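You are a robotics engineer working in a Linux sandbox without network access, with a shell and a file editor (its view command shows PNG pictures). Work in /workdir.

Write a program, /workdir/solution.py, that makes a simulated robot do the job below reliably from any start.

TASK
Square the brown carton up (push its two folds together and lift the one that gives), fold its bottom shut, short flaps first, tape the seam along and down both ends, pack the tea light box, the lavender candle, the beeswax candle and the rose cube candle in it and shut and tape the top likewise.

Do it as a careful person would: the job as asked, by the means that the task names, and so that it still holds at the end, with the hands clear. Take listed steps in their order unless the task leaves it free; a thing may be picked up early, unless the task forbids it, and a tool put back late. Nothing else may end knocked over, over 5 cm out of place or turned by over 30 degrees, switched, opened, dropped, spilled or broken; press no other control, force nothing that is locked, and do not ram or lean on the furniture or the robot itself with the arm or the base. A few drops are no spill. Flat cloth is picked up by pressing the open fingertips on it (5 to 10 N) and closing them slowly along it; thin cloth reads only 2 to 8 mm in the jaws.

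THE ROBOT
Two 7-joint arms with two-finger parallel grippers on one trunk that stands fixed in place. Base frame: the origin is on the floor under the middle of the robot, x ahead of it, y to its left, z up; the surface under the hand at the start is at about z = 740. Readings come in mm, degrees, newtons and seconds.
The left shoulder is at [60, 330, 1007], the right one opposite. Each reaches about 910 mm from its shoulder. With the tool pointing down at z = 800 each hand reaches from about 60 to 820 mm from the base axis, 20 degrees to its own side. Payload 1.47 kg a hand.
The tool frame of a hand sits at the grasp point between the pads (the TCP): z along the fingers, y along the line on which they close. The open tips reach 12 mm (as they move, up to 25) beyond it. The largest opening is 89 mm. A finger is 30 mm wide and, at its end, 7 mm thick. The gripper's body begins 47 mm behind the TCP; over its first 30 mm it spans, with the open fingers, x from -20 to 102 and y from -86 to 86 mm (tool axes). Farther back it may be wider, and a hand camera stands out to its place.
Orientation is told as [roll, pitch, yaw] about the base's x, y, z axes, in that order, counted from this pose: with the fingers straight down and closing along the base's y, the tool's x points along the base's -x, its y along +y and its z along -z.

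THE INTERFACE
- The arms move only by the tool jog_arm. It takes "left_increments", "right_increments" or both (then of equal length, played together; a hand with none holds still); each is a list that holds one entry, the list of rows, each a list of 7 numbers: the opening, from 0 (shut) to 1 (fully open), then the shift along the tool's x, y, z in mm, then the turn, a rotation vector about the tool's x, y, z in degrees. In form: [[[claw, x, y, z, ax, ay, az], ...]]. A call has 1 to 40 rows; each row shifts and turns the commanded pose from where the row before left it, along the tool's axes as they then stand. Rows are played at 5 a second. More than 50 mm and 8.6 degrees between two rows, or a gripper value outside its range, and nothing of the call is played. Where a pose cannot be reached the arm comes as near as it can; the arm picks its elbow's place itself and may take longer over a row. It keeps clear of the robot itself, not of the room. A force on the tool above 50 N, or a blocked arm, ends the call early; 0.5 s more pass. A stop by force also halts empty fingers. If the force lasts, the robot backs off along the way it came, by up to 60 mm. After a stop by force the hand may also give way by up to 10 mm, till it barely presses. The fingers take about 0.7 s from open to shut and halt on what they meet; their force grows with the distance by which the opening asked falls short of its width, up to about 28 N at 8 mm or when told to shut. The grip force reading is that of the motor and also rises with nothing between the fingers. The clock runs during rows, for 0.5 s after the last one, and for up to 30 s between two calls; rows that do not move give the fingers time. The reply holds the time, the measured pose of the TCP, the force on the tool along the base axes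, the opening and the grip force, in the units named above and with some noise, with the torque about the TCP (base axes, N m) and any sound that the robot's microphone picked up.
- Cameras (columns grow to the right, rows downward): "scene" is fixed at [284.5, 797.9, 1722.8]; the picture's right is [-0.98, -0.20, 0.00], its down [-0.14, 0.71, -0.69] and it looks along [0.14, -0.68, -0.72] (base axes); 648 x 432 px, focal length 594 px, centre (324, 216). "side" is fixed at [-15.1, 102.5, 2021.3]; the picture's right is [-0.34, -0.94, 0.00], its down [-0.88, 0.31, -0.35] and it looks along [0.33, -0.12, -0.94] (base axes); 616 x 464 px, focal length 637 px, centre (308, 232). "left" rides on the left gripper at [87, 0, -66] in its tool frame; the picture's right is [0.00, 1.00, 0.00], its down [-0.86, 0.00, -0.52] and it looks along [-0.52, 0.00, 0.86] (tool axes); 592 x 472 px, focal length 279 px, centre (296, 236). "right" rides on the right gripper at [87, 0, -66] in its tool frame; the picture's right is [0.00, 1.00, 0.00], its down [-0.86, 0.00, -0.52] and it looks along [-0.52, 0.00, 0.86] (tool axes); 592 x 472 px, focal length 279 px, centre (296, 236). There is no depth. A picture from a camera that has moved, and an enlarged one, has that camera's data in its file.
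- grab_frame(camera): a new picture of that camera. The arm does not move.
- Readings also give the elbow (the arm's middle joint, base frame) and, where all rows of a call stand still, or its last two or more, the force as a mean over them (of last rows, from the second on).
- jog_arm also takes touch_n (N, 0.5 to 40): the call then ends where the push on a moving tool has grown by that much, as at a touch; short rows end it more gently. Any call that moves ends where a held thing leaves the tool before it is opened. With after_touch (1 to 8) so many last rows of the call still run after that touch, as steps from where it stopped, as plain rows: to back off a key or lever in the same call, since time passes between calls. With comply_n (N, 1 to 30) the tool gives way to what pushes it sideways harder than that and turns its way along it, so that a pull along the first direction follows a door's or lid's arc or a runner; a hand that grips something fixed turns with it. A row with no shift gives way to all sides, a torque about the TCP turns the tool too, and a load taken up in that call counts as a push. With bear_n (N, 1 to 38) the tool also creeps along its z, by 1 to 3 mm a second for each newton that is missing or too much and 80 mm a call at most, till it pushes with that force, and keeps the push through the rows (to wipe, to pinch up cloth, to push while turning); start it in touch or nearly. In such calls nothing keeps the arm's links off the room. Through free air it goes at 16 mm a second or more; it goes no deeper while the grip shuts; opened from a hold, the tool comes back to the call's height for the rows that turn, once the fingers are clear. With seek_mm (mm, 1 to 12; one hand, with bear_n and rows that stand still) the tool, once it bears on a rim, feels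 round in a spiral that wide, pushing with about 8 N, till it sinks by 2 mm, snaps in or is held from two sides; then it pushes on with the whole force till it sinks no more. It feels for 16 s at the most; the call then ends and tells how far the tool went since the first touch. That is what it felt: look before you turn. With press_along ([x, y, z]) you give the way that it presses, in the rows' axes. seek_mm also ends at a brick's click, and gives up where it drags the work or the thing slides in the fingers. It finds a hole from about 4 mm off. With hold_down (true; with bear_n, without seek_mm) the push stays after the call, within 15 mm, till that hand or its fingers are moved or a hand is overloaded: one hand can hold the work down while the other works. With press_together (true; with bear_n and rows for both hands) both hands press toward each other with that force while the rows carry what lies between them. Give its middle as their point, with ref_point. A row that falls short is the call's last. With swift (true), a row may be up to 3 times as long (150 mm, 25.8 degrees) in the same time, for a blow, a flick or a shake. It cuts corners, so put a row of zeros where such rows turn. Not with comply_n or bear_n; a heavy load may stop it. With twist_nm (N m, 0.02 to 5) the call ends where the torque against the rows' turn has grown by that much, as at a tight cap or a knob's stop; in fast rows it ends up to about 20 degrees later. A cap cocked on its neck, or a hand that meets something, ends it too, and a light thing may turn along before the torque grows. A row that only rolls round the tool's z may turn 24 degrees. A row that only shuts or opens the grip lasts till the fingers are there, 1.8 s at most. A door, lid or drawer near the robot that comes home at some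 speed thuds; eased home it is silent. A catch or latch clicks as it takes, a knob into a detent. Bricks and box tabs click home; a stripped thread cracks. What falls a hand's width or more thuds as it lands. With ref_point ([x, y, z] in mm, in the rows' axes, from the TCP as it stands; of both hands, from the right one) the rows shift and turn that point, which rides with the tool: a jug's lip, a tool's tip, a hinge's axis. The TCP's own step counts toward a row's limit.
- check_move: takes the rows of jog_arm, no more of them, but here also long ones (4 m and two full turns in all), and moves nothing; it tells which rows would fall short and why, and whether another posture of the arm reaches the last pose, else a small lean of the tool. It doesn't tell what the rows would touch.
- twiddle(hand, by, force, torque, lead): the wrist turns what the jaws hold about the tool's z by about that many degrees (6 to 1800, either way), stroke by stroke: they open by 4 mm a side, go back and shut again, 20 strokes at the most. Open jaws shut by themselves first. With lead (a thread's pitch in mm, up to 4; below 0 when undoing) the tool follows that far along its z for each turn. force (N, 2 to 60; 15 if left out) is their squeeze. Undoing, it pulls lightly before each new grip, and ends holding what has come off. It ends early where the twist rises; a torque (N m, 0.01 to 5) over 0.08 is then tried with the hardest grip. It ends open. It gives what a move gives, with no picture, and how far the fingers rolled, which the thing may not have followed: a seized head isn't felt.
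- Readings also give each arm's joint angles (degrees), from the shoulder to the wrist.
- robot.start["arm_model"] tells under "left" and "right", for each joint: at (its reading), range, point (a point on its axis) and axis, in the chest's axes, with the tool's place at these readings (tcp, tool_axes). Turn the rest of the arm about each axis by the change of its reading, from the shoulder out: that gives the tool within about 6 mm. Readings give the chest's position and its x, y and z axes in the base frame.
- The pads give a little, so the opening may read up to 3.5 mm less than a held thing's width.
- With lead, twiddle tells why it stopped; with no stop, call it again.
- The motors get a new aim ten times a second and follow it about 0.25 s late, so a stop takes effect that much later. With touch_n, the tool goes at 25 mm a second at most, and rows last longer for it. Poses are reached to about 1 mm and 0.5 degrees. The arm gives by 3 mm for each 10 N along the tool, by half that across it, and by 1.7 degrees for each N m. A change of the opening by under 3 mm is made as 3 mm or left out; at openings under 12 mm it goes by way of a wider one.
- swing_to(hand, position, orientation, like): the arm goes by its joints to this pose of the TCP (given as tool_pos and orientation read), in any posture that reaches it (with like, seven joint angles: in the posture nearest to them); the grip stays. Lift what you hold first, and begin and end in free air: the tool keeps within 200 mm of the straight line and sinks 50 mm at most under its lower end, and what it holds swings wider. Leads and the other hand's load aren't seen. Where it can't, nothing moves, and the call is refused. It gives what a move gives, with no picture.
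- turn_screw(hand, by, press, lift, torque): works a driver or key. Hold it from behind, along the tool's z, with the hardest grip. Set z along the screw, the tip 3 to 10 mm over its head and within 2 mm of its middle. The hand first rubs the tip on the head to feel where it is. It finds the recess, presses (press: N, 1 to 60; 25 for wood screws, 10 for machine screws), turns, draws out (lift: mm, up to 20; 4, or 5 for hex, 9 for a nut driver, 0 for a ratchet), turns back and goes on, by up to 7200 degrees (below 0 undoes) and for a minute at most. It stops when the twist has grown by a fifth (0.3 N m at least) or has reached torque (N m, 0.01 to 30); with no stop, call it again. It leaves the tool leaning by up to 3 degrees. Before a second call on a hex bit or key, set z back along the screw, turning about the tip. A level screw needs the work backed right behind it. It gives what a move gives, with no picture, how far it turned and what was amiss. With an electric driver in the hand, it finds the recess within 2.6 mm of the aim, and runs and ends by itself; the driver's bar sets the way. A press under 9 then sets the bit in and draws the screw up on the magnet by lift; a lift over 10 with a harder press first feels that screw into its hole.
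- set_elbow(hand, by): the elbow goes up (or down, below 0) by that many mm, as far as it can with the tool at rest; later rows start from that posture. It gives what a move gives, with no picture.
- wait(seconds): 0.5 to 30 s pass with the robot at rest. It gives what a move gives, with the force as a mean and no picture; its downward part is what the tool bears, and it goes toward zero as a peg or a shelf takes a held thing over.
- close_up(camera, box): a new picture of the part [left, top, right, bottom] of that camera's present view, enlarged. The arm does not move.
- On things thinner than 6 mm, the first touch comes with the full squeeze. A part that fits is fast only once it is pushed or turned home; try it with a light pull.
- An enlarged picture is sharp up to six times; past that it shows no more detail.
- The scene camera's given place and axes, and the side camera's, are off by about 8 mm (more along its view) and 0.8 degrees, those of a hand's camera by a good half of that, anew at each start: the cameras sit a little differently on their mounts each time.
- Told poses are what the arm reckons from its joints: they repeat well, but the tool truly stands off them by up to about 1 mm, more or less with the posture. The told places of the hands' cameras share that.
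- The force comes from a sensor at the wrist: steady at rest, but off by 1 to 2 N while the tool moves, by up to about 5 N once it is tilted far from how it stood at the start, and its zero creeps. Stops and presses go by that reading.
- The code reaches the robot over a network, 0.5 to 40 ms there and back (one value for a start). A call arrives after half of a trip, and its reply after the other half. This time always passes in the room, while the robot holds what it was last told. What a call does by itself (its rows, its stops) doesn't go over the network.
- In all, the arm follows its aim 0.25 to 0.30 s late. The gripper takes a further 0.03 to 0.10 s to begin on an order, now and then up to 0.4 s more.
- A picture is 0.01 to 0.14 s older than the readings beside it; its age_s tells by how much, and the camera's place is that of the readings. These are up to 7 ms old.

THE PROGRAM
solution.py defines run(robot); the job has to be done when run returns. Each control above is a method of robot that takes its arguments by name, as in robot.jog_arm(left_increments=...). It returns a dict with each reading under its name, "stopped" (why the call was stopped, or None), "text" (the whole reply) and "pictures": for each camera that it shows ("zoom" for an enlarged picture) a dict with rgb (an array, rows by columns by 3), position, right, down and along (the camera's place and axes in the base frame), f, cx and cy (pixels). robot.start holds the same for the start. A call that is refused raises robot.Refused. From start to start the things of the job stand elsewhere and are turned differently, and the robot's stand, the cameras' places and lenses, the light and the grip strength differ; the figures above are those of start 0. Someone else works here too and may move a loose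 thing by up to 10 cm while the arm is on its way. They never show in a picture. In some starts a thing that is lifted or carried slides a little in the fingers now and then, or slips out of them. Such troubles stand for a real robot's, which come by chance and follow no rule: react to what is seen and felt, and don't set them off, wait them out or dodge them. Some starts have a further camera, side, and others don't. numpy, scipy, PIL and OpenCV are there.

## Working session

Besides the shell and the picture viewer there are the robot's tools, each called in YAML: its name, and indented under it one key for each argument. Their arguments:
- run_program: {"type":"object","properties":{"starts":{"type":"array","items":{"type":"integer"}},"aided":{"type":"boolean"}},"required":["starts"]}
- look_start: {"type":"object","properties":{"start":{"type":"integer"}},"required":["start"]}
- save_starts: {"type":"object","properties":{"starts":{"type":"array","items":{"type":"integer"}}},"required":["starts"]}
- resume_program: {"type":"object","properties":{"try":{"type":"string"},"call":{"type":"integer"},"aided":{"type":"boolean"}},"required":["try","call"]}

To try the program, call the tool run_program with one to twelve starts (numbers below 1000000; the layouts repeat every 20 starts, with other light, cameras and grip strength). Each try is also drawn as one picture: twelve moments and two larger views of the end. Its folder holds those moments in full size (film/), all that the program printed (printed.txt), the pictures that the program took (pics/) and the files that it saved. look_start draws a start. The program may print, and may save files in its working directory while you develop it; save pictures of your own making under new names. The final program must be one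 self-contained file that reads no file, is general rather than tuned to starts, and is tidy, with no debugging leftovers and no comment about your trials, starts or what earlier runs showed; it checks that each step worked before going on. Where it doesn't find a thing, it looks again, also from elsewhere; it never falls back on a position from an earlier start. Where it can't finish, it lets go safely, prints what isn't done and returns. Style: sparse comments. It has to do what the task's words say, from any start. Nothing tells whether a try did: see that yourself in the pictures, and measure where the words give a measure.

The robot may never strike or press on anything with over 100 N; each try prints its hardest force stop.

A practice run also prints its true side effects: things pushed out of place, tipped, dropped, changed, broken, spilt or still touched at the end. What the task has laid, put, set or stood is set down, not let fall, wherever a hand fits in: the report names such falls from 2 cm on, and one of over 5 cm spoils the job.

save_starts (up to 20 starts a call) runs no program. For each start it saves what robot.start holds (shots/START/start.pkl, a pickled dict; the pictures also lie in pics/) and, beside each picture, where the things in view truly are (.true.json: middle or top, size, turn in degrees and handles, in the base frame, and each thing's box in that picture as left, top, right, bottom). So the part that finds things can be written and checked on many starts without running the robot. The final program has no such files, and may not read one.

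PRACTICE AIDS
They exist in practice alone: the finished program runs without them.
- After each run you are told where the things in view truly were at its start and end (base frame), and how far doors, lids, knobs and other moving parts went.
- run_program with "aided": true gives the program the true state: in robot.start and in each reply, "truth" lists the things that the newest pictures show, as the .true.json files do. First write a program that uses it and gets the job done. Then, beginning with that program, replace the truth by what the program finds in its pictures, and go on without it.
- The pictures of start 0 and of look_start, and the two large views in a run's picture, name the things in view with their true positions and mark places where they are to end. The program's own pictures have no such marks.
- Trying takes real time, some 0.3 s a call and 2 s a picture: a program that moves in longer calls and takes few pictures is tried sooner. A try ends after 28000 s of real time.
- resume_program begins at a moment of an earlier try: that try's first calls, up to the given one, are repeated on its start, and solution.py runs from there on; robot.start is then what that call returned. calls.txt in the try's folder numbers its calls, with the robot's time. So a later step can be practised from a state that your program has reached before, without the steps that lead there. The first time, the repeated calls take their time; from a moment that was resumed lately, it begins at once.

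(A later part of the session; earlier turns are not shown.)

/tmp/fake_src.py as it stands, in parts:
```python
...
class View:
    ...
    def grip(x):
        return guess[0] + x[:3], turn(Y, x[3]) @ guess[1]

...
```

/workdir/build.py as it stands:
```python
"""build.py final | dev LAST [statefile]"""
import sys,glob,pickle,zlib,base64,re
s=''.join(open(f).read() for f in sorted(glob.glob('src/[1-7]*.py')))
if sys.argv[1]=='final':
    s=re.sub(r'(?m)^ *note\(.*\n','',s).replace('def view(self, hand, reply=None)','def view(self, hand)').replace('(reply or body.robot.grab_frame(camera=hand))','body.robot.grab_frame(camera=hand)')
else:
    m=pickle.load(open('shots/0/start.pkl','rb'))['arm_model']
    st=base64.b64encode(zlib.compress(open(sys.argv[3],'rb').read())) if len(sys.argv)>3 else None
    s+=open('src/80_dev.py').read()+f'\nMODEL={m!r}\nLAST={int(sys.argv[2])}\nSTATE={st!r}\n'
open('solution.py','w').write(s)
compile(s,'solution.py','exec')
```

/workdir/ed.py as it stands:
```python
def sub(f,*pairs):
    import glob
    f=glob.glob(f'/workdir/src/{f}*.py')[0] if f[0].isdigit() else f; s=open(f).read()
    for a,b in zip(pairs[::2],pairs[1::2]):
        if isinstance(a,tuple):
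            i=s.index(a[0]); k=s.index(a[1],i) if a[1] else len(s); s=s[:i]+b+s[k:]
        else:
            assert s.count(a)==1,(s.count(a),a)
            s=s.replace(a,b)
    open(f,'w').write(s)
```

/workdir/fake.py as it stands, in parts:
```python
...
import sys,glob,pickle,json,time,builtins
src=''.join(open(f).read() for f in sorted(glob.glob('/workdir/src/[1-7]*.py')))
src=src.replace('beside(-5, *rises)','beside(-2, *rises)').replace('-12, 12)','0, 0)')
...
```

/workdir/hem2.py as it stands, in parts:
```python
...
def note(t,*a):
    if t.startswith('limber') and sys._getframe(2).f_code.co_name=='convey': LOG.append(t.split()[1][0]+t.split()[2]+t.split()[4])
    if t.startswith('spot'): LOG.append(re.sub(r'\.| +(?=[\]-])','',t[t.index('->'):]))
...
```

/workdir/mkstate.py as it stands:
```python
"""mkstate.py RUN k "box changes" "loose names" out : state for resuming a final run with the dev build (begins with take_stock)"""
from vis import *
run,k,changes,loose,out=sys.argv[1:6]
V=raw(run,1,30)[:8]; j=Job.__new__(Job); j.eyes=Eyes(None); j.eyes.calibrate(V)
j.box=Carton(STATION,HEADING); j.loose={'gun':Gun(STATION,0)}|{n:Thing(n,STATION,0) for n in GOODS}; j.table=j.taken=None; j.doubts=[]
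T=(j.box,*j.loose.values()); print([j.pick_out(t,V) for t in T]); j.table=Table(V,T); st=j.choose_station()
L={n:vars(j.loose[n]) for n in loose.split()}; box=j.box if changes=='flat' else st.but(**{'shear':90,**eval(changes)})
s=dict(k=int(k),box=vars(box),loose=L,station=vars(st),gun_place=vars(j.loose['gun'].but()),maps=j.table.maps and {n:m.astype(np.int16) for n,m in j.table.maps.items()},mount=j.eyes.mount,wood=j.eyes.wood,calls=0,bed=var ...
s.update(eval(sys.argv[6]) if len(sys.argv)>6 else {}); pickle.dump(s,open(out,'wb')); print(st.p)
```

```bash
cd /workdir && cat > t.py <<'E'
from ed import sub
sub('40','- 18 * (grip.keywords["tilt"] < 0)','+ 0.9 * min(grip.keywords["tilt"], 0)','(0, 30, -20))','(0, 30, -20, -35))')
E
python3 t.py; export OMP_NUM_THREADS=1; timeout 570 python3 hem2.py "range(20)" 0 2 > /tmp/hem2.txt 2>&1; grep -c ok /tmp/hem2.txt; grep -v "ok [01] $" /tmp/hem2.txt | cut -c1-75; tail -1 /tmp/hem2.txt; cat drops.py
```

```text
83
0 rose [580.  32.] -1 FAIL 7 -> [570 160] 0 64 l[18]-32 T:fingers do not ge
    TROUBLE turn its bottom up the fingers do not get round the rose
2 beeswax [603. -69.] -22 FAIL 7 -> [510  90] 0 92 l[13]-45 T:fingers do no
    TROUBLE begin the fingers do not get round the gun
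5 tea [587.   9.] -3 FAIL 7 -> [ 620-300] 0 155 r[18]-36 T:fingers do not g
5 rose [630. -88.] -1 FAIL 7 -> [ 630-300] 0 106 r[18]-33 T:fingers do not 
7 tea [574.  -7.] -28 FAIL 7 -> [640 110] 0 67 l[18]-37 T:fingers do not ge
16 lavender [381. -69.] -21 FAIL 7 -> [520 140] 0 125 l[18]-31 T:fingers do
16 lavender [377. -69.] -19 FAIL 7 -> [520 140] 0 126 l[18]-26 T:fingers do
16 beeswax [649. -17.] 0 FAIL 7 -> [ 670-260] 0 122 r[12]-13 T:fingers do n
16 beeswax [630.  13.] -3 FAIL 7 -> [630 160] 0 74 l[18]-14 T:fingers do no
16 rose [620.   3.] -11 FAIL 7 -> [620 160] 0 78 l[18]-64 T:fingers do not 
19 rose [549.  34.] -4 ok 0 

_play=Body.play; PLAN=[]
def _drop(s,*paths,**o):
    st=[f.name for f in traceback.extract_stack()]
    if PLAN and D.job.held and 'tape' in st and D.job.taken.name=='gun':
        where,row,wide=PLAN[0]
        if st[-5]==where or (where=='run_seam' and where in st):
            PLAN.pop(0); P=paths[0]; row=min(row,len(P.rows)-2)
            P.rows=P.rows[:row]+[(p,R,wide/SPAN) for p,R,_ in P.rows[row:row+3]]; P.p,P.R,P.grip=P.rows[-1]
            _play(s,P); s.wait(1); _play(s,s.path('right').rest(4,0))
            t=D.T['red tape gun']; note(f"#### DROP {where} {row} {t['centre']} {t['yaw']} {t['tilt']} {'red tape gun' in D.fresh}"); return 'left the tool'
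    return _play(s,*paths,**o)
Body.play=_drop
def run(robot):
    j=D.job=Job(Spy(robot)); thaw(j,pickle.loads(zlib.decompress(base64.b64decode(STATE))))
    try:
        j.take_stock()
        for f in FAULTS:
            PLAN.append(f)
            if not j.attempt(lambda: PLAN and j.tape()): note('GAVE UP'); j.give_up(); break
            t=D.T['red tape gun']; note(f"#### BACK {t['centre']} {t['yaw']} {t['tilt']} call {D.calls}")
    except Exception as e:
        note(f'CRASH {e!r} {[(f.name,f.lineno) for f in traceback.extract_tb(e.__traceback__)]}')
```

```bash
cd /workdir && cat > t.py <<'E'
from ed import sub
sub('40','+ 0.9 * min(grip.keywords["tilt"], 0)','- 18 * (grip.keywords["tilt"] < 0)','(0, 30, -20, -35))','(0, 30, -20))')
E
python3 t.py; python3 mkstate.py 074_start4006 13 "dict(pitch=-270,top=(35,90,35,90),bottom=(90,)*4)" gun lay/slip4006.pkl; python3 build.py dev 1 lay/a4003.pkl; tail -n 2 solution.py | cut -c1-40
```

```text
[np.True_, np.True_, np.True_, np.True_, np.True_, np.True_]
[ 465. -155.  740.]
LAST=1
STATE=b'eJzsnQe8FEXWxavbgIqRVdeIuqCigjnh
```

resume_program:
  try: "074_start4003"
  call: 67
  aided: true

```text
start 4003: the program ran to its end; ended at 486 s after 184 calls; force stops 0; side effects: none; picture: runs/077_start4003/film.png
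truly, at the start (base frame, mm): brown carton middle [444.0, -131.0, 742.0], turned -125.0 degrees; tea light box middle [454.0, 71.0, 758.0], turned -90.0 degrees; brown carton inside top [408.0, -105.0, 808.0], turned -125.0 degrees; lavender candle middle [244.0, 84.0, 760.0], turned -95.0 degrees; beeswax candle middle [578.0, 112.0, 757.0], turned 141.0 degrees; rose cube candle middle [561.0, 22.0, 758.0], turned 129.0 degrees; brown carton left top flap middle [526.0, -153.0, 748.0], turned to 0.0 degrees (shut 90.0, open 0.0); brown carton front top flap middle [512.0, -180.0, 742.0], turned to 0.0 degrees (shut 90.0, open 0.0); carton leaflet middle [747.0, -110.0, 873.0], turned -90.0 degrees; brown carton back top flap middle [437.0, -286.0, 750.0], turned to 0.0 degrees (shut 90.0, open 0.0); red tape gun middle [447.0, -393.0, 769.0], turned -1.0 degrees; brown carton left wall middle [461.0, -107.0, 748.0], turned to 2.0 degrees (shut 90.0, open 0.0); brown carton right top flap middle [416.0, -308.0, 744.0], turned to -0.0 degrees (shut 90.0, open 0.0); brown carton back wall middle [368.0, -237.0, 750.0], turned to 178.0 degrees (shut 90.0, open 0.0); brown carton right wall middle [351.0, -262.0, 744.0], turned to 2.0 degrees (shut 90.0, open 0.0); brown carton left bottom flap middle [396.0, -60.0, 748.0], turned to 0.0 degrees (shut 90.0, open 0.0)
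truly, at the end (base frame, mm): brown carton middle [402.0, -118.0, 856.0], turned -70.0 degrees; tea light box middle [330.0, 101.0, 758.0], turned -90.0 degrees; brown carton inside top [465.0, -95.0, 901.0], turned -70.0 degrees; lavender candle middle [244.0, 84.0, 760.0], turned -95.0 degrees; beeswax candle middle [523.0, 149.0, 757.0], turned 140.0 degrees; rose cube candle middle [421.0, 120.0, 758.0], turned 130.0 degrees; brown carton right bottom flap middle [497.0, -186.0, 936.0], turned to 1.1 degrees (shut 90.0, open 0.0); brown carton right wall middle [497.0, -186.0, 856.0], turned to 90.2 degrees (shut 90.0, open 0.0); brown carton front bottom flap middle [402.0, -118.0, 940.0], turned to 0.0 degrees (shut 90.0, open 0.0); red tape gun middle [494.0, -411.0, 769.0], turned -1.0 degrees; brown carton back bottom flap middle [528.0, -73.0, 940.0], turned to 0.0 degrees (shut 90.0, open 0.0); brown carton right top flap middle [497.0, -186.0, 777.0], turned to 0.3 degrees (shut 90.0, open 0.0); brown carton back wall middle [528.0, -73.0, 856.0], turned to 89.8 degrees (shut 90.0, open 0.0); brown carton front top flap middle [402.0, -118.0, 773.0], turned to 0.4 degrees (shut 90.0, open 0.0); brown carton left bottom flap middle [433.0, -4.0, 936.0], turned to 0.0 degrees (shut 90.0, open 0.0); brown wax sponge middle [468.0, -561.0, 747.0], turned 0.0 degrees
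truly, parts that move: brown carton left top flap turns from 90 (shut) to 0 (open) degrees: 0 at the start, 0 to 0 on the way, 0 at the end; brown carton front top flap turns from 90 (shut) to 0 (open) degrees: 0 at the start, 0 to 0.4 on the way, 0.4 at the end; brown carton back top flap turns from 90 (shut) to 0 (open) degrees: 0 at the start, -0.2 to 0 on the way, -0.2 at the end; brown carton left wall turns from 90 (shut) to 0 (open) degrees: 2 at the start, 2 to 132.6 on the way, 90.2 at the end; brown carton right top flap turns from 90 (shut) to 0 (open) degrees: -0 at the start, -0 to 0.3 on the way, 0.3 at the end; brown carton back wall turns from 90 (shut) to 0 (open) degrees: 178 at the start, 47.4 to 178 on the way, 89.8 at the end; brown carton right wall turns from 90 (shut) to 0 (open) degrees: 2 at the start, 2 to 132.6 on the way, 90.2 at the end; brown carton left bottom flap turns from 90 (shut) to 0 (open) degrees: 0 at the start, 0 to 0 on the way, 0 at the end
```

```bash
cd /workdir; grep -v "found\| sq " runs/077_start4003/log.txt | cut -c1-130 | head -40; python3 build.py dev 14 lay/slip4006.pkl; tail -n 2 solution.py | cut -c1-40
```

```text
 167 #### 0 square the carton up (call 19, real 31)
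 174 limber right [10] 0 0 [-72. -30.  59. 119.  26.  79. -23.]
 183 see carton 0.89 1 err [-0.5  0.7] -0.8
 196 slide 5.5 [-0.6  0.4  3.5] [-2.9  0.  12. ]
 209 limber right [11] 0 0 [-89. -48.  63. 117.  42.  90. -36.]
 214 see carton 0.88 7 err [-0.8  0.5] -0.8
 238 folds [ 0.3 -0.4] 0.4 -2.4
 305 see carton 0.85 10 err [ 0.  -0.8] 0.0 stale
 305 squared 90.0 err [ 0.  -0.8] 0.0 stale C[410, -181, 742] y-113 t0 Bw=91 Lw=89 Rw=89 
 307 #### 1 turn its bottom up (call 87, real 155)
 307 spot rose [562.  21.] -> [420. 120.] 0 86
 317 see rose 0.91 1 err [ 0.9 -1.3] 0.8
 335 down rose 0.0 43.9
 340 see rose 0.89 2 err [ 0.5 -0.8] -0.8
 345 see carton 0.86 0 err [ 0.  -1.2] 0.0 stale
 357 squeeze -3.6 5.8 C[410, -181, 742] y-113 t0 Bw=91 Lw=89 Rw=89 
 363 carried 4.6 C[410, -181, 742] y-113 t0 Bw=92 Lw=88 Rw=88 
 370 see carton 0.79 1 err [55.8 85.3] 43.0 stale
 370 spot tea [517. 110.] -> [330. 100.] 0 102
 383 !!JUMP carton 103 [410.0, -181.0, 742.0]->[465.0, -94.0, 742.0] yaw -113.0->-70.0 fresh=False call 128 dist [668, 328, 668, 3
 383 see tea 0.90 1 err [ 0.2 -1.2] 0.0
 402 down tea 1.4 81.3
 407 see tea 0.89 1 err [ 0.  -2.1] -0.5
 407 spot beeswax [578. 111.] -> [520. 150.] 0 65
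 416 see beeswax 0.68 3 err [-2.3 -0.5] 0.0
 434 down beeswax 0.1 49.3
 439 see beeswax 0.69 2 err [-2.4 -0.4] 0.0
 452 see carton 0.79 1 err [ 0.4 -2. ] -0.2 stale
 465 squeeze -3.5 5.7 C[465, -94, 742] y-70 t0 Bw=90 Lw=90 Rw=90 
 472 carried 5.0 C[465, -94, 742] y-70 t0 Bw=90 Lw=90 Rw=90 
 480 see carton 0.82 2 err [-0.1 -0.2] -0.5
 486 END C[402, -118, 856] y-70 t90 Bb=0 Fb=0 Lb=0 Rb=1  real 280 cpu 18
LAST=14
STATE=b'eJzsnQm8TVX7x9dekkqpvOVt1KCB0pwG
```

resume_program:
  try: "074_start4006"
  call: 485
  aided: true

```text
start 4006: the program ran to its end; ended at 1330 s after 178 calls; force stops 0; side effects: none; picture: runs/078_start4006/film.png
truly, at the start (base frame, mm): brown carton middle [330.0, -114.0, 742.0], turned -85.0 degrees; tea light box middle [443.0, 47.0, 758.0], turned -167.0 degrees; brown carton inside top [285.0, -118.0, 808.0], turned -85.0 degrees; lavender candle middle [270.0, 39.0, 760.0], turned 175.0 degrees; beeswax candle middle [555.0, 98.0, 757.0], turned 172.0 degrees; rose cube candle middle [506.0, -78.0, 758.0], turned 165.0 degrees; brown carton back top flap middle [424.0, -237.0, 750.0], turned to 0.0 degrees (shut 90.0, open 0.0); brown carton back wall middle [340.0, -243.0, 750.0], turned to 178.0 degrees (shut 90.0, open 0.0); brown carton front top flap middle [413.0, -107.0, 742.0], turned to 0.0 degrees (shut 90.0, open 0.0); brown carton left top flap middle [407.0, -78.0, 748.0], turned to 0.0 degrees (shut 90.0, open 0.0); brown carton left wall middle [327.0, -84.0, 748.0], turned to 2.0 degrees (shut 90.0, open 0.0); room door lever middle [813.0, 362.0, 1021.0], turned to -0.0 degrees (shut 0.0, open 40.0); brown carton back bottom flap middle [256.0, -250.0, 750.0], turned to 0.0 degrees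 (shut 90.0, open 0.0); carton leaflet middle [739.0, -225.0, 873.0], turned -90.0 degrees; red tape gun middle [404.0, -475.0, 769.0], turned 0.0 degrees; brown carton front bottom flap middle [246.0, -121.0, 742.0], turned to 0.0 degrees (shut 90.0, open 0.0)
truly, at the end (base frame, mm): brown carton middle [528.0, -135.0, 792.0], turned -70.0 degrees; tea light box middle [449.0, -93.0, 765.0], turned -160.0 degrees; brown carton inside top [466.0, -158.0, 748.0], turned -70.0 degrees; lavender candle middle [495.0, -150.0, 763.0], turned -168.0 degrees; beeswax candle middle [434.0, -164.0, 761.0], turned -167.0 degrees; rose cube candle middle [483.0, -218.0, 765.0], turned -159.0 degrees; brown carton right top flap middle [487.0, -218.0, 839.0], turned to 90.4 degrees (shut 90.0, open 0.0); brown carton back top flap middle [434.0, -171.0, 843.0], turned to 90.4 degrees (shut 90.0, open 0.0); brown carton right wall middle [499.0, -249.0, 792.0], turned to 89.2 degrees (shut 90.0, open 0.0); brown carton front top flap middle [497.0, -146.0, 843.0], turned to 90.4 degrees (shut 90.0, open 0.0); brown carton back wall middle [403.0, -182.0, 792.0], turned to 90.8 degrees (shut 90.0, open 0.0); red tape gun middle [404.0, -475.0, 769.0], turned -1.0 degrees; brown carton left top flap middle [444.0, -98.0, 839.0], turned to 90.4 degrees (shut 90.0, open 0.0); brown carton back bottom flap middle [434.0, -171.0, 742.0], turned to 90.0 degrees (shut 90.0, open 0.0); brown carton front bottom flap middle [497.0, -146.0, 742.0], turned to 90.0 degrees (shut 90.0, open 0.0); room door lever middle [813.0, 362.0, 1021.0], turned to -0.0 degrees (shut 0.0, open 40.0)
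truly, parts that move: brown carton back top flap turns from 90 (shut) to 0 (open) degrees: 0 at the start, -131.2 to 90.4 on the way, 90.4 at the end; brown carton back wall turns from 90 (shut) to 0 (open) degrees: 178 at the start, 47.6 to 178 on the way, 90.8 at the end; brown carton front top flap turns from 90 (shut) to 0 (open) degrees: 0 at the start, -123.5 to 90.4 on the way, 90.4 at the end; brown carton left top flap turns from 90 (shut) to 0 (open) degrees: 0 at the start, 0 to 146.6 on the way, 90.4 at the end; brown carton left wall turns from 90 (shut) to 0 (open) degrees: 2 at the start, 2 to 132.4 on the way, 89.2 at the end; room door lever turns from 0 (shut) to 40 (open) degrees: -0 at the start, -0 to -0 on the way, -0 at the end; brown carton back bottom flap turns from 90 (shut) to 0 (open) degrees: 0 at the start, 0 to 90.4 on the way, 90 at the end; brown carton front bottom flap turns from 90 (shut) to 0 (open) degrees: 0 at the start, 0 to 90.4 on the way, 90 at the end
```

```bash
cd /workdir && grep -v "  lay\|found carton" runs/078_start4006/log.txt | cut -c1-130 | head -30; cp -r src src_v8; export OMP_NUM_THREADS=1; timeout 560 python3 fake.py 0 1 2 3 4 5 6 7 8 9 10 11 12 13 14 15 16 17 18 19 2>&1 | sed 's/  */ /g;s/\[ /[/g;s/\.\([] ]\)/\1/g;s/ the / /g' | grep -v "station\|done" | cut -c1-90 | tr '\n' ';' | sed 's/==/\n==/g'
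```

```text
1020 found gun [68.6 31.8 36.8 42.6 23.8] err [-3.5 -4. ] 0.5 stale tilt 11
1040 #### 13 tape the top (call 15, real 832)
1053 see gun 0.87 8 err [-1.7  1.7] -0.5 tilt 11
1059 touch True 12.2 [-0.6  0.3  1. ]
1061 touch True 12.2 [-1.2  0.3  1.7]
Trouble: the fingers do not get round the gun
1082 found gun [68.5 32.2 37.  42.2 27.4] err [-3.5 -4. ] 0.5 stale tilt 11
1082 spot gun [ 309. -491.] -> [ 360. -520.] 0 29
1114 see gun 0.89 7 err [-0.5  1.7] 0.0 tilt 11
1125 gun grip [47.7  1.6 37.6] 6.4 0.24 1.00 117
1125    true grip resid [1.4 2.2 0.5] [array([0.6, 1.3, 2.8])]
1136 gun down err [-1.4 -2.8] 0.5
1143 see gun 0.92 4 err [-0.3 -0.5] 0.0
1155 glide [ 62.4 -48.6 -62.8 115.1 -47.3  62.3  10.8] [  70.5  -80.9  -61.4  140.1  -74.9   41.1 -153.7] 17
1166 gun grip [47.7 -0.1 29. ] 29.7 0.15 1.00 174
1166    true grip resid [-0.3  1.2 -0.2] [array([-0.2, -0.5,  0.5])]
1170 see carton 0.85 1 err [-0.4 -0.5] 0.0
1183 held [ 0.8 -0.8 -3. ] C[527, -133, 792] y-70 t90 Bt=90 Ft=90 Lt=90 Rt=90 
1185 gun grip [47.7  0.1 28.4] 30.2 0.19 1.00 174
1185    true grip resid [ 0.4  1.3 -1.4] [array([-0.6,  0. , -1.4])]
1228 gun grip [47.3  1.  29.9] 28.0 0.23 1.00 170
1228    true grip resid [-0.2  1.5 -0.5] [array([-0.5,  0.6,  1.7])]
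1249   cut [105.  -45.   42.2] ['snap']
1278 gun grip [47.3  0.8 29.8] 29.8 0.12 1.00 175
1278    true grip resid [0.8 1.3 0.2] [array([0.2, 0.6, 1.2])]
1288 gun down err [-0.3 -0.5] 0.0
1293 see carton 0.80 3 err [ 0.1 -0.5] -0.2
1293 seam [39 39 39 39 40 46]
1293 taped C[528, -135, 792] y-70 t90 Bt=90 Ft=90 Lt=90 Rt=90 
1294 #### 14 put the tape gun back (call 156, real 1184)

== 0;
== 1; ROOM turn its rose -4; 308 turn its bottom up: {'box': -4};
== 2; 644 pack beeswax: {'box': 6};
== 3; 108 begin: {'box': -3};
== 4;
== 5; ROOM begin tea 3; 53 begin: {'thing': 2}; ROOM pack tea 2; 666 pack tea: {'thing': 2};
== 6; 598 turn it upright: {'thing': 0};
== 7; pack tea limber left [6] 0 18 ;
== 8; 139 square carton up: {'left': -50}; ROOM turn its tea 5; 237 turn its bottom up: {'box': 5};
== 9;
== 10;
== 11; 587 turn it upright: {'thing': 2};
== 12;
== 13;
== 14; ROOM turn its tea 5; 276 turn its bottom up: {'leaf': 9, 'box': 5};
== 15; ROOM turn its rose 2; 357 turn its bottom up: {'box': 3};
== 16; 656 pack lavender: {'box': 11}; 726 pack beeswax: {'box': 8}; 765 pack rose: {'box': 9};
== 17; 86 begin: {'box': 7}; 279 turn its bottom up: {'leaf': 6};
== 18;
== 19; 304 turn its bottom up: {'box': 5}; 810 pack rose: {'box': 8};
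```

```bash
cd /workdir && export OMP_NUM_THREADS=1; python3 fake.py 8 2>&1 | sed 's/  */ /g' | head -14 | cut -c1-220; echo OLD; sed 's#/workdir/src/#/workdir/src_v7/#' fake.py > /tmp/fake7.py; python3 /tmp/fake7.py 8 1 2>&1 | sed 's/  */ /g' | cut -c1-120
```

```text
== 8
 rose [458. 12.] -> [450. 70.] 0 29
 station [ 475. -145.] box [ 420. -200.] -90.0
 52 begin: {'right': 20, 'leaf': 172, 'arms': 121, 'left': 12, 'thing': 66, 'box': 18}
 bad left -50 [420. -9. 927.] [-48. -13. 80. 133. 63. 48. -11.] ('sing', 13) 18 ['dry', 'square', 'push']
 139 square the carton up: {'leaf': 174, 'thing': 12, 'arms': 154, 'left': -50, 'right': 15}
 tea [599. -99.] -> [660. 80.] 0 213
 worst -63 29 115 [607. -97. 779.] [-5. -1. -9.] [ 66. 118. -91. 87. -141. 147. -150.] ('elbow', -26)
 worst -56 32 71 [607. -97. 869.] [-5. -1. -9.] [ 33. 100. 175. 43. 163. 152. 175.] ('J3hi', 0)
 worst -50 20 41 [660. 80. 871.] [ -0. 0. -10.] [ 30. 58. 11. 42. -10. 80. 21.] ('sing', 1)
 ROOM turn its tea 5
 237 turn its bottom up: {'leaf': 38, 'thing': 28, 'arms': 197, 'left': 15, 'right': 21, 'box': 5}
 283 fold the bottom's short flaps: {'leaf': 203, 'thing': 144, 'arms': 73, 'left': 27, 'right': 35}
 322 fold the bottom's long flaps: {'leaf': 172, 'thing': 157, 'arms': 37, 'left': 19, 'right': 30}
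OLD
== 8
 station [ 475. -145.] box [ 420. -200.] -90.0
 139 square the carton up: {'left': -50}
 ROOM turn its tea 5
 237 turn its bottom up: {'box': 5}
 done 996s cpu 15
== 1
 station [ 465. -155.] box [ 370. -243.] -72.0 [ 0. 40. 0.] -72.0
 ROOM turn its rose -4
 308 turn its bottom up: {'box': -4}
 done 1113s cpu 16
```

```bash
cd /workdir && python3 build.py final && cp solution.py old/final_079.py && grep -c "note(\|truth\|pickle" solution.py; python3 -m pyflakes solution.py 2>&1 | head
```

```text
0
python3.13: No module named pyflakes
```

run_program:
  starts: [5010,5011,5012,5013,5014,5015,5016,5017,5018,5019]

```text
start 5010: the program ran to its end; ended at 1131 s after 579 calls; force stops 0; side effects: none; picture: runs/079_start5010/film.png
truly, at the start (base frame, mm): brown carton middle [540.0, -111.0, 742.0], turned -95.0 degrees; tea light box middle [368.0, 90.0, 758.0], turned -88.0 degrees; brown carton inside top [496.0, -107.0, 808.0], turned -95.0 degrees; lavender candle middle [272.0, 102.0, 760.0], turned -145.0 degrees; beeswax candle middle [553.0, 54.0, 757.0], turned -166.0 degrees; rose cube candle middle [663.0, 43.0, 758.0], turned -107.0 degrees; brown carton back bottom flap middle [446.0, -233.0, 750.0], turned to 0.0 degrees (shut 90.0, open 0.0); brown carton back wall middle [529.0, -240.0, 750.0], turned to 178.0 degrees (shut 90.0, open 0.0); brown carton front bottom flap middle [457.0, -104.0, 742.0], turned to 0.0 degrees (shut 90.0, open 0.0); brown carton left bottom flap middle [463.0, -74.0, 748.0], turned to 0.0 degrees (shut 90.0, open 0.0); brown carton left wall middle [543.0, -81.0, 748.0], turned to 2.0 degrees (shut 90.0, open 0.0); red tape gun middle [480.0, -438.0, 769.0], turned 0.0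 degrees; brown carton back top flap middle [613.0, -247.0, 750.0], turned to 0.0 degrees (shut 90.0, open 0.0); brown carton left top flap middle [622.0, -87.0, 748.0], turned to 0.0 degrees (shut 90.0, open 0.0); brown carton front top flap middle [624.0, -118.0, 742.0], turned to 0.0 degrees (shut 90.0, open 0.0); room door lever middle [863.0, 412.0, 1021.0], turned to -0.0 degrees (shut 0.0, open 40.0)
truly, at the end (base frame, mm): brown carton middle [529.0, -104.0, 792.0], turned -70.0 degrees; tea light box middle [451.0, -59.0, 765.0], turned 20.0 degrees; brown carton inside top [466.0, -127.0, 748.0], turned -70.0 degrees; lavender candle middle [495.0, -119.0, 763.0], turned -154.0 degrees; beeswax candle middle [434.0, -134.0, 761.0], turned -144.0 degrees; rose cube candle middle [483.0, -188.0, 765.0], turned -69.0 degrees; brown carton right top flap middle [489.0, -188.0, 839.0], turned to 90.5 degrees (shut 90.0, open 0.0); brown carton right wall middle [500.0, -219.0, 792.0], turned to 89.3 degrees (shut 90.0, open 0.0); brown carton back top flap middle [435.0, -140.0, 843.0], turned to 90.4 degrees (shut 90.0, open 0.0); red tape gun middle [481.0, -437.0, 769.0], turned -1.0 degrees; brown carton front top flap middle [498.0, -115.0, 843.0], turned to 90.4 degrees (shut 90.0, open 0.0); brown carton back wall middle [404.0, -152.0, 792.0], turned to 90.7 degrees (shut 90.0, open 0.0); brown carton left top flap middle [445.0, -68.0, 839.0], turned to 90.6 degrees (shut 90.0, open 0.0); brown carton back bottom flap middle [435.0, -140.0, 742.0], turned to 90.0 degrees (shut 90.0, open 0.0); brown carton front bottom flap middle [498.0, -115.0, 742.0], turned to 90.0 degrees (shut 90.0, open 0.0); brown wax sponge middle [518.0, -561.0, 747.0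], turned 0.0 degrees
truly, parts that move: brown carton back bottom flap turns from 90 (shut) to 0 (open) degrees: 0 at the start, 0 to 90.4 on the way, 90 at the end; brown carton back wall turns from 90 (shut) to 0 (open) degrees: 178 at the start, 46.3 to 178 on the way, 90.7 at the end; brown carton front bottom flap turns from 90 (shut) to 0 (open) degrees: 0 at the start, 0 to 90.4 on the way, 90 at the end; brown carton left bottom flap turns from 90 (shut) to 0 (open) degrees: 0 at the start, 0 to 148.3 on the way, 89.7 at the end; brown carton left wall turns from 90 (shut) to 0 (open) degrees: 2 at the start, 2 to 133.7 on the way, 89.3 at the end; brown carton back top flap turns from 90 (shut) to 0 (open) degrees: 0 at the start, -134.8 to 90.4 on the way, 90.4 at the end; brown carton left top flap turns from 90 (shut) to 0 (open) degrees: 0 at the start, 0 to 146.5 on the way, 90.6 at the end; brown carton front top flap turns from 90 (shut) to 0 (open) degrees: 0 at the start, -122.3 to 90.4 on the way, 90.4 at the end
Trouble: the rose has slipped out of the fingers
The carton is packed and taped.

start 5011: the program ran to its end; ended at 1168 s after 602 calls; force stops 0; side effects: none; picture: runs/079_start5011/film.png
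truly, at the start (base frame, mm): brown carton middle [498.0, -168.0, 742.0], turned -88.0 degrees; tea light box middle [550.0, 0.0, 758.0], turned 176.0 degrees; brown carton inside top [454.0, -169.0, 808.0], turned -88.0 degrees; lavender candle middle [381.0, 56.0, 760.0], turned 5.0 degrees; beeswax candle middle [626.0, 99.0, 757.0], turned 131.0 degrees; rose cube candle middle [492.0, 81.0, 758.0], turned -103.0 degrees; brown carton back wall middle [502.0, -298.0, 750.0], turned to 178.0 degrees (shut 90.0, open 0.0); brown carton back bottom flap middle [418.0, -300.0, 750.0], turned to 0.0 degrees (shut 90.0, open 0.0); brown carton back top flap middle [586.0, -295.0, 750.0], turned to 0.0 degrees (shut 90.0, open 0.0); brown carton left wall middle [498.0, -138.0, 748.0], turned to 2.0 degrees (shut 90.0, open 0.0); brown carton front bottom flap middle [415.0, -170.0, 742.0], turned to 0.0 degrees (shut 90.0, open 0.0); brown carton left bottom flap middle [418.0, -140.0, 748.0], turned to 0.0 degrees (shut 90.0, open 0.0); brown carton front top flap middle [582.0, -165.0, 742.0], turned to 0.0 degrees (shut 90.0, open 0.0); brown carton left top flap middle [577.0, -135.0, 748.0], turned to 0.0 degrees (shut 90.0, open 0.0); red tape gun middle [525.0, -478.0, 769.0], turned -7.0 degrees; carton leaflet middle [814.0, -152.0, 873.0], turned -94.0 degrees
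truly, at the end (base frame, mm): brown carton middle [549.0, -115.0, 792.0], turned -70.0 degrees; tea light box middle [471.0, -72.0, 765.0], turned -160.0 degrees; brown carton inside top [486.0, -138.0, 748.0], turned -70.0 degrees; lavender candle middle [514.0, -129.0, 763.0], turned 26.0 degrees; beeswax candle middle [452.0, -143.0, 761.0], turned 154.0 degrees; rose cube candle middle [501.0, -197.0, 765.0], turned -70.0 degrees; brown carton right top flap middle [508.0, -197.0, 839.0], turned to 90.7 degrees (shut 90.0, open 0.0); brown carton back top flap middle [454.0, -149.0, 843.0], turned to 90.4 degrees (shut 90.0, open 0.0); brown carton right wall middle [519.0, -229.0, 792.0], turned to 90.1 degrees (shut 90.0, open 0.0); brown carton front top flap middle [518.0, -126.0, 843.0], turned to 90.4 degrees (shut 90.0, open 0.0); brown carton back wall middle [423.0, -160.0, 792.0], turned to 89.9 degrees (shut 90.0, open 0.0); red tape gun middle [524.0, -477.0, 769.0], turned -8.0 degrees; brown carton left top flap middle [464.0, -78.0, 839.0], turned to 90.6 degrees (shut 90.0, open 0.0); brown carton back bottom flap middle [454.0, -149.0, 742.0], turned to 90.0 degrees (shut 90.0, open 0.0); brown carton front bottom flap middle [518.0, -126.0, 742.0], turned to 90.0 degrees (shut 90.0, open 0.0); brown carton left wall middle [453.0, -46.0, 792.0], turned to 90.1 degrees (shut 90.0, open 0.0)
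truly, parts that move: brown carton back wall turns from 90 (shut) to 0 (open) degrees: 178 at the start, 46.5 to 178 on the way, 89.9 at the end; brown carton back bottom flap turns from 90 (shut) to 0 (open) degrees: 0 at the start, 0 to 90.4 on the way, 90 at the end; brown carton back top flap turns from 90 (shut) to 0 (open) degrees: 0 at the start, -132.3 to 90.4 on the way, 90.4 at the end; brown carton left wall turns from 90 (shut) to 0 (open) degrees: 2 at the start, 2 to 133.5 on the way, 90.1 at the end; brown carton front bottom flap turns from 90 (shut) to 0 (open) degrees: 0 at the start, 0 to 90.4 on the way, 90 at the end; brown carton left bottom flap turns from 90 (shut) to 0 (open) degrees: 0 at the start, 0 to 150.2 on the way, 89.7 at the end; brown carton front top flap turns from 90 (shut) to 0 (open) degrees: 0 at the start, -121.1 to 90.4 on the way, 90.4 at the end; brown carton left top flap turns from 90 (shut) to 0 (open) degrees: 0 at the start, 0 to 146.6 on the way, 90.6 at the end
Trouble: the tea is not between the fingers
The carton is packed and taped.

start 5012: the program ran to its end; ended at 1070 s after 539 calls; force stops 0; side effects: none; picture: runs/079_start5012/film.png
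truly, at the start (base frame, mm): brown carton middle [423.0, -54.0, 742.0], turned -72.0 degrees; tea light box middle [394.0, 127.0, 758.0], turned -94.0 degrees; brown carton inside top [380.0, -68.0, 808.0], turned -72.0 degrees; lavender candle middle [264.0, 124.0, 760.0], turned -158.0 degrees; beeswax candle middle [597.0, 126.0, 757.0], turned -44.0 degrees; rose cube candle middle [610.0, -4.0, 758.0], turned 154.0 degrees; brown carton back wall middle [463.0, -177.0, 750.0], turned to 178.0 degrees (shut 90.0, open 0.0); brown carton back bottom flap middle [384.0, -204.0, 750.0], turned to 0.0 degrees (shut 90.0, open 0.0); brown carton right wall middle [473.0, -206.0, 744.0], turned to 2.0 degrees (shut 90.0, open 0.0); brown carton back top flap middle [543.0, -151.0, 750.0], turned to 0.0 degrees (shut 90.0, open 0.0); brown carton right bottom flap middle [397.0, -231.0, 744.0], turned to -0.0 degrees (shut 90.0, open 0.0); brown carton left wall middle [413.0, -25.0, 748.0], turned to 2.0 degrees (shut 90.0, open 0.0); brown carton right top flap middle [549.0, -181.0, 744.0], turned to -0.0 degrees (shut 90.0, open 0.0); brown carton front bottom flap middle [343.0, -80.0, 742.0], turned to 0.0 degrees (shut 90.0, open 0.0); brown carton left bottom flap middle [337.0, -51.0, 748.0], turned to 0.0 degrees (shut 90.0, open 0.0); brown carton front top flap middle [502.0, -28.0, 742.0], turned to 0.0 degrees (shut 90.0, open 0.0)
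truly, at the end (base frame, mm): brown carton middle [549.0, -103.0, 792.0], turned -70.0 degrees; tea light box middle [513.0, -185.0, 765.0], turned -163.0 degrees; brown carton inside top [486.0, -126.0, 748.0], turned -70.0 degrees; lavender candle middle [514.0, -109.0, 765.0], turned 164.0 degrees; beeswax candle middle [455.0, -143.0, 761.0], turned -26.0 degrees; rose cube candle middle [460.0, -71.0, 765.0], turned -160.0 degrees; brown carton right top flap middle [508.0, -187.0, 839.0], turned to 90.5 degrees (shut 90.0, open 0.0); brown carton back top flap middle [455.0, -140.0, 843.0], turned to 90.4 degrees (shut 90.0, open 0.0); brown carton right wall middle [520.0, -218.0, 792.0], turned to 88.9 degrees (shut 90.0, open 0.0); red tape gun middle [511.0, -391.0, 769.0], turned -3.0 degrees; brown carton front top flap middle [518.0, -114.0, 843.0], turned to 90.4 degrees (shut 90.0, open 0.0); brown carton back wall middle [424.0, -151.0, 792.0], turned to 91.1 degrees (shut 90.0, open 0.0); brown carton left top flap middle [465.0, -67.0, 839.0], turned to 90.8 degrees (shut 90.0, open 0.0); brown carton back bottom flap middle [455.0, -140.0, 742.0], turned to 90.0 degrees (shut 90.0, open 0.0); brown carton front bottom flap middle [518.0, -114.0, 742.0], turned to 90.0 degrees (shut 90.0, open 0.0); brown wax sponge middle [518.0, -561.0, 747.0], turned 0.0 degrees
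truly, parts that move: brown carton back wall turns from 90 (shut) to 0 (open) degrees: 178 at the start, 47.3 to 178 on the way, 91.1 at the end; brown carton back bottom flap turns from 90 (shut) to 0 (open) degrees: 0 at the start, 0 to 90.4 on the way, 90 at the end; brown carton right wall turns from 90 (shut) to 0 (open) degrees: 2 at the start, 2 to 132.7 on the way, 88.9 at the end; brown carton back top flap turns from 90 (shut) to 0 (open) degrees: 0 at the start, -132.3 to 90.5 on the way, 90.4 at the end; brown carton right bottom flap turns from 90 (shut) to 0 (open) degrees: -0 at the start, -0 to 149.8 on the way, 89.6 at the end; brown carton left wall turns from 90 (shut) to 0 (open) degrees: 2 at the start, 2 to 132.7 on the way, 88.9 at the end; brown carton right top flap turns from 90 (shut) to 0 (open) degrees: -0 at the start, -0 to 146.4 on the way, 90.5 at the end; brown carton front bottom flap turns from 90 (shut) to 0 (open) degrees: 0 at the start, 0 to 90.4 on the way, 90 at the end
The carton is packed and taped.

start 5013: the program ran to its end; ended at 1088 s after 544 calls; force stops 0; side effects: none; picture: runs/079_start5013/film.png
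truly, at the start (base frame, mm): brown carton middle [383.0, 10.0, 742.0], turned -74.0 degrees; tea light box middle [468.0, 184.0, 758.0], turned -130.0 degrees; brown carton inside top [340.0, -2.0, 808.0], turned -74.0 degrees; lavender candle middle [334.0, 212.0, 760.0], turned 129.0 degrees; beeswax candle middle [642.0, 255.0, 757.0], turned -75.0 degrees; rose cube candle middle [586.0, 145.0, 758.0], turned 69.0 degrees; brown carton back wall middle [418.0, -115.0, 750.0], turned to 178.0 degrees (shut 90.0, open 0.0); brown carton back bottom flap middle [337.0, -138.0, 750.0], turned to 0.0 degrees (shut 90.0, open 0.0); brown carton left wall middle [375.0, 39.0, 748.0], turned to 2.0 degrees (shut 90.0, open 0.0); brown carton left top flap middle [451.0, 60.0, 748.0], turned to 0.0 degrees (shut 90.0, open 0.0); brown carton right wall middle [426.0, -145.0, 744.0], turned to 2.0 degrees (shut 90.0, open 0.0); brown carton back top flap middle [499.0, -93.0, 750.0], turned to 0.0 degrees (shut 90.0, open 0.0); brown carton front bottom flap middle [302.0, -13.0, 742.0], turned to 0.0 degrees (shut 90.0, open 0.0); brown carton left bottom flap middle [298.0, 17.0, 748.0], turned to 0.0 degrees (shut 90.0, open 0.0); brown carton right bottom flap middle [349.0, -166.0, 744.0], turned to -0.0 degrees (shut 90.0, open 0.0); brown carton front top flap middle [463.0, 32.0, 742.0], turned to 0.0 degrees (shut 90.0, open 0.0)
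truly, at the end (base frame, mm): brown carton middle [527.0, -71.0, 792.0], turned -70.0 degrees; tea light box middle [450.0, -29.0, 765.0], turned -160.0 degrees; lavender candle middle [496.0, -89.0, 765.0], turned 88.0 degrees; beeswax candle middle [432.0, -102.0, 761.0], turned -52.0 degrees; rose cube candle middle [482.0, -156.0, 765.0], turned 110.0 degrees; brown carton right top flap middle [487.0, -155.0, 839.0], turned to 90.1 degrees (shut 90.0, open 0.0); red tape gun middle [451.0, -305.0, 769.0], turned -9.0 degrees; brown carton right wall middle [499.0, -186.0, 792.0], turned to 88.8 degrees (shut 90.0, open 0.0); brown carton back top flap middle [434.0, -108.0, 843.0], turned to 90.3 degrees (shut 90.0, open 0.0); brown carton front top flap middle [496.0, -82.0, 843.0], turned to 90.4 degrees (shut 90.0, open 0.0); brown wax sponge middle [518.0, -461.0, 747.0], turned 0.0 degrees; brown carton back wall middle [403.0, -120.0, 792.0], turned to 91.2 degrees (shut 90.0, open 0.0); yellow wax sponge middle [360.0, -461.0, 747.0], turned 0.0 degrees; brown carton left top flap middle [443.0, -35.0, 839.0], turned to 90.1 degrees (shut 90.0, open 0.0); brown carton back bottom flap middle [434.0, -108.0, 742.0], turned to 90.0 degrees (shut 90.0, open 0.0); wax cream layer middle [360.0, -541.0, 745.0], turned 0.0 degrees
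truly, parts that move: brown carton back wall turns from 90 (shut) to 0 (open) degrees: 178 at the start, 46.3 to 178 on the way, 91.2 at the end; brown carton back bottom flap turns from 90 (shut) to 0 (open) degrees: 0 at the start, 0 to 90.4 on the way, 90 at the end; brown carton left wall turns from 90 (shut) to 0 (open) degrees: 2 at the start, 2 to 133.7 on the way, 88.8 at the end; brown carton left top flap turns from 90 (shut) to 0 (open) degrees: 0 at the start, 0 to 146.7 on the way, 90.1 at the end; brown carton right wall turns from 90 (shut) to 0 (open) degrees: 2 at the start, 2 to 133.7 on the way, 88.8 at the end; brown carton back top flap turns from 90 (shut) to 0 (open) degrees: 0 at the start, -133 to 90.4 on the way, 90.3 at the end; brown carton front bottom flap turns from 90 (shut) to 0 (open) degrees: 0 at the start, 0 to 90.4 on the way, 90 at the end; brown carton left bottom flap turns from 90 (shut) to 0 (open) degrees: 0 at the start, 0 to 149.3 on the way, 89.6 at the end
The carton is packed and taped.

start 5014: the program ran to its end; ended at 1121 s after 580 calls; force stops 0; side effects: none; picture: runs/079_start5014/film.png
truly, at the start (base frame, mm): brown carton middle [373.0, -116.0, 742.0], turned -88.0 degrees; tea light box middle [550.0, -125.0, 758.0], turned 152.0 degrees; brown carton inside top [328.0, -117.0, 808.0], turned -88.0 degrees; lavender candle middle [325.0, 79.0, 760.0], turned 134.0 degrees; beeswax candle middle [483.0, 58.0, 757.0], turned -147.0 degrees; rose cube candle middle [550.0, -20.0, 758.0], turned 177.0 degrees; brown carton back top flap middle [462.0, -242.0, 750.0], turned to 0.0 degrees (shut 90.0, open 0.0); brown carton back wall middle [378.0, -245.0, 750.0], turned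 to 178.0 degrees (shut 90.0, open 0.0); brown carton back bottom flap middle [294.0, -249.0, 750.0], turned to 0.0 degrees (shut 90.0, open 0.0); red tape gun middle [426.0, -456.0, 769.0], turned 0.0 degrees; brown carton left top flap middle [451.0, -82.0, 748.0], turned to 0.0 degrees (shut 90.0, open 0.0); brown carton front top flap middle [456.0, -112.0, 742.0], turned to 0.0 degrees (shut 90.0, open 0.0); brown carton left wall middle [371.0, -86.0, 748.0], turned to 2.0 degrees (shut 90.0, open 0.0); brown carton front bottom flap middle [289.0, -119.0, 742.0], turned to 0.0 degrees (shut 90.0, open 0.0); brown carton left bottom flap middle [292.0, -89.0, 748.0], turned to 0.0 degrees (shut 90.0, open 0.0); carton leaflet middle [742.0, -231.0, 873.0], turned -81.0 degrees
truly, at the end (base frame, mm): brown carton middle [530.0, -152.0, 792.0], turned -70.0 degrees; tea light box middle [498.0, -236.0, 765.0], turned -160.0 degrees; brown carton inside top [467.0, -175.0, 748.0], turned -70.0 degrees; lavender candle middle [495.0, -161.0, 763.0], turned 154.0 degrees; beeswax candle middle [439.0, -193.0, 761.0], turned -130.0 degrees; rose cube candle middle [441.0, -121.0, 765.0], turned -161.0 degrees; brown carton right top flap middle [489.0, -235.0, 839.0], turned to 90.5 degrees (shut 90.0, open 0.0); brown carton back top flap middle [436.0, -187.0, 843.0], turned to 90.4 degrees (shut 90.0, open 0.0); brown carton right wall middle [500.0, -266.0, 792.0], turned to 89.5 degrees (shut 90.0, open 0.0); brown carton front top flap middle [499.0, -163.0, 843.0], turned to 90.4 degrees (shut 90.0, open 0.0); brown carton back wall middle [404.0, -199.0, 792.0], turned to 90.5 degrees (shut 90.0, open 0.0); brown carton left top flap middle [445.0, -116.0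, 839.0], turned to 90.5 degrees (shut 90.0, open 0.0); red tape gun middle [426.0, -457.0, 769.0], turned 0.0 degrees; brown carton back bottom flap middle [436.0, -187.0, 742.0], turned to 90.0 degrees (shut 90.0, open 0.0); brown carton front bottom flap middle [499.0, -163.0, 742.0], turned to 90.0 degrees (shut 90.0, open 0.0); brown carton left wall middle [434.0, -84.0, 792.0], turned to 89.5 degrees (shut 90.0, open 0.0)
truly, parts that move: brown carton back top flap turns from 90 (shut) to 0 (open) degrees: 0 at the start, -131.7 to 90.4 on the way, 90.4 at the end; brown carton back wall turns from 90 (shut) to 0 (open) degrees: 178 at the start, 47.2 to 178 on the way, 90.5 at the end; brown carton back bottom flap turns from 90 (shut) to 0 (open) degrees: 0 at the start, 0 to 90.5 on the way, 90 at the end; brown carton left top flap turns from 90 (shut) to 0 (open) degrees: 0 at the start, 0 to 146.5 on the way, 90.5 at the end; brown carton front top flap turns from 90 (shut) to 0 (open) degrees: 0 at the start, -123.7 to 90.4 on the way, 90.4 at the end; brown carton left wall turns from 90 (shut) to 0 (open) degrees: 2 at the start, 2 to 132.8 on the way, 89.5 at the end; brown carton front bottom flap turns from 90 (shut) to 0 (open) degrees: 0 at the start, 0 to 90.5 on the way, 90 at the end; brown carton left bottom flap turns from 90 (shut) to 0 (open) degrees: 0 at the start, 0 to 149.8 on the way, 89.7 at the end
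The carton is packed and taped.

start 5015: the program ran to its end; ended at 1239 s after 646 calls; force stops 0; side effects: none; picture: runs/079_start5015/film.png
truly, at the start (base frame, mm): brown carton middle [433.0, -178.0, 742.0], turned -85.0 degrees; tea light box middle [425.0, 33.0, 758.0], turned 12.0 degrees; brown carton inside top [388.0, -182.0, 808.0], turned -85.0 degrees; lavender candle middle [314.0, 24.0, 760.0], turned 158.0 degrees; beeswax candle middle [532.0, 42.0, 757.0], turned -71.0 degrees; rose cube candle middle [598.0, -143.0, 758.0], turned -50.0 degrees; brown carton back bottom flap middle [360.0, -315.0, 750.0], turned to 0.0 degrees (shut 90.0, open 0.0); brown carton back wall middle [444.0, -307.0, 750.0], turned to 178.0 degrees (shut 90.0, open 0.0); brown carton front bottom flap middle [349.0, -185.0, 742.0], turned to 0.0 degrees (shut 90.0, open 0.0); brown carton left bottom flap middle [350.0, -155.0, 748.0], turned to 0.0 degrees (shut 90.0, open 0.0); brown carton left wall middle [430.0, -148.0, 748.0], turned to 2.0 degrees (shut 90.0, open 0.0); brown carton back top flap middle [527.0, -300.0, 750.0], turned to 0.0 degrees (shut 90.0, open 0.0); brown carton front top flap middle [516.0, -171.0, 742.0], turned to 0.0 degrees (shut 90.0, open 0.0); brown carton left top flap middle [510.0, -141.0, 748.0], turned to 0.0 degrees (shut 90.0, open 0.0); red tape gun middle [430.0, -480.0, 769.0], turned 6.0 degrees
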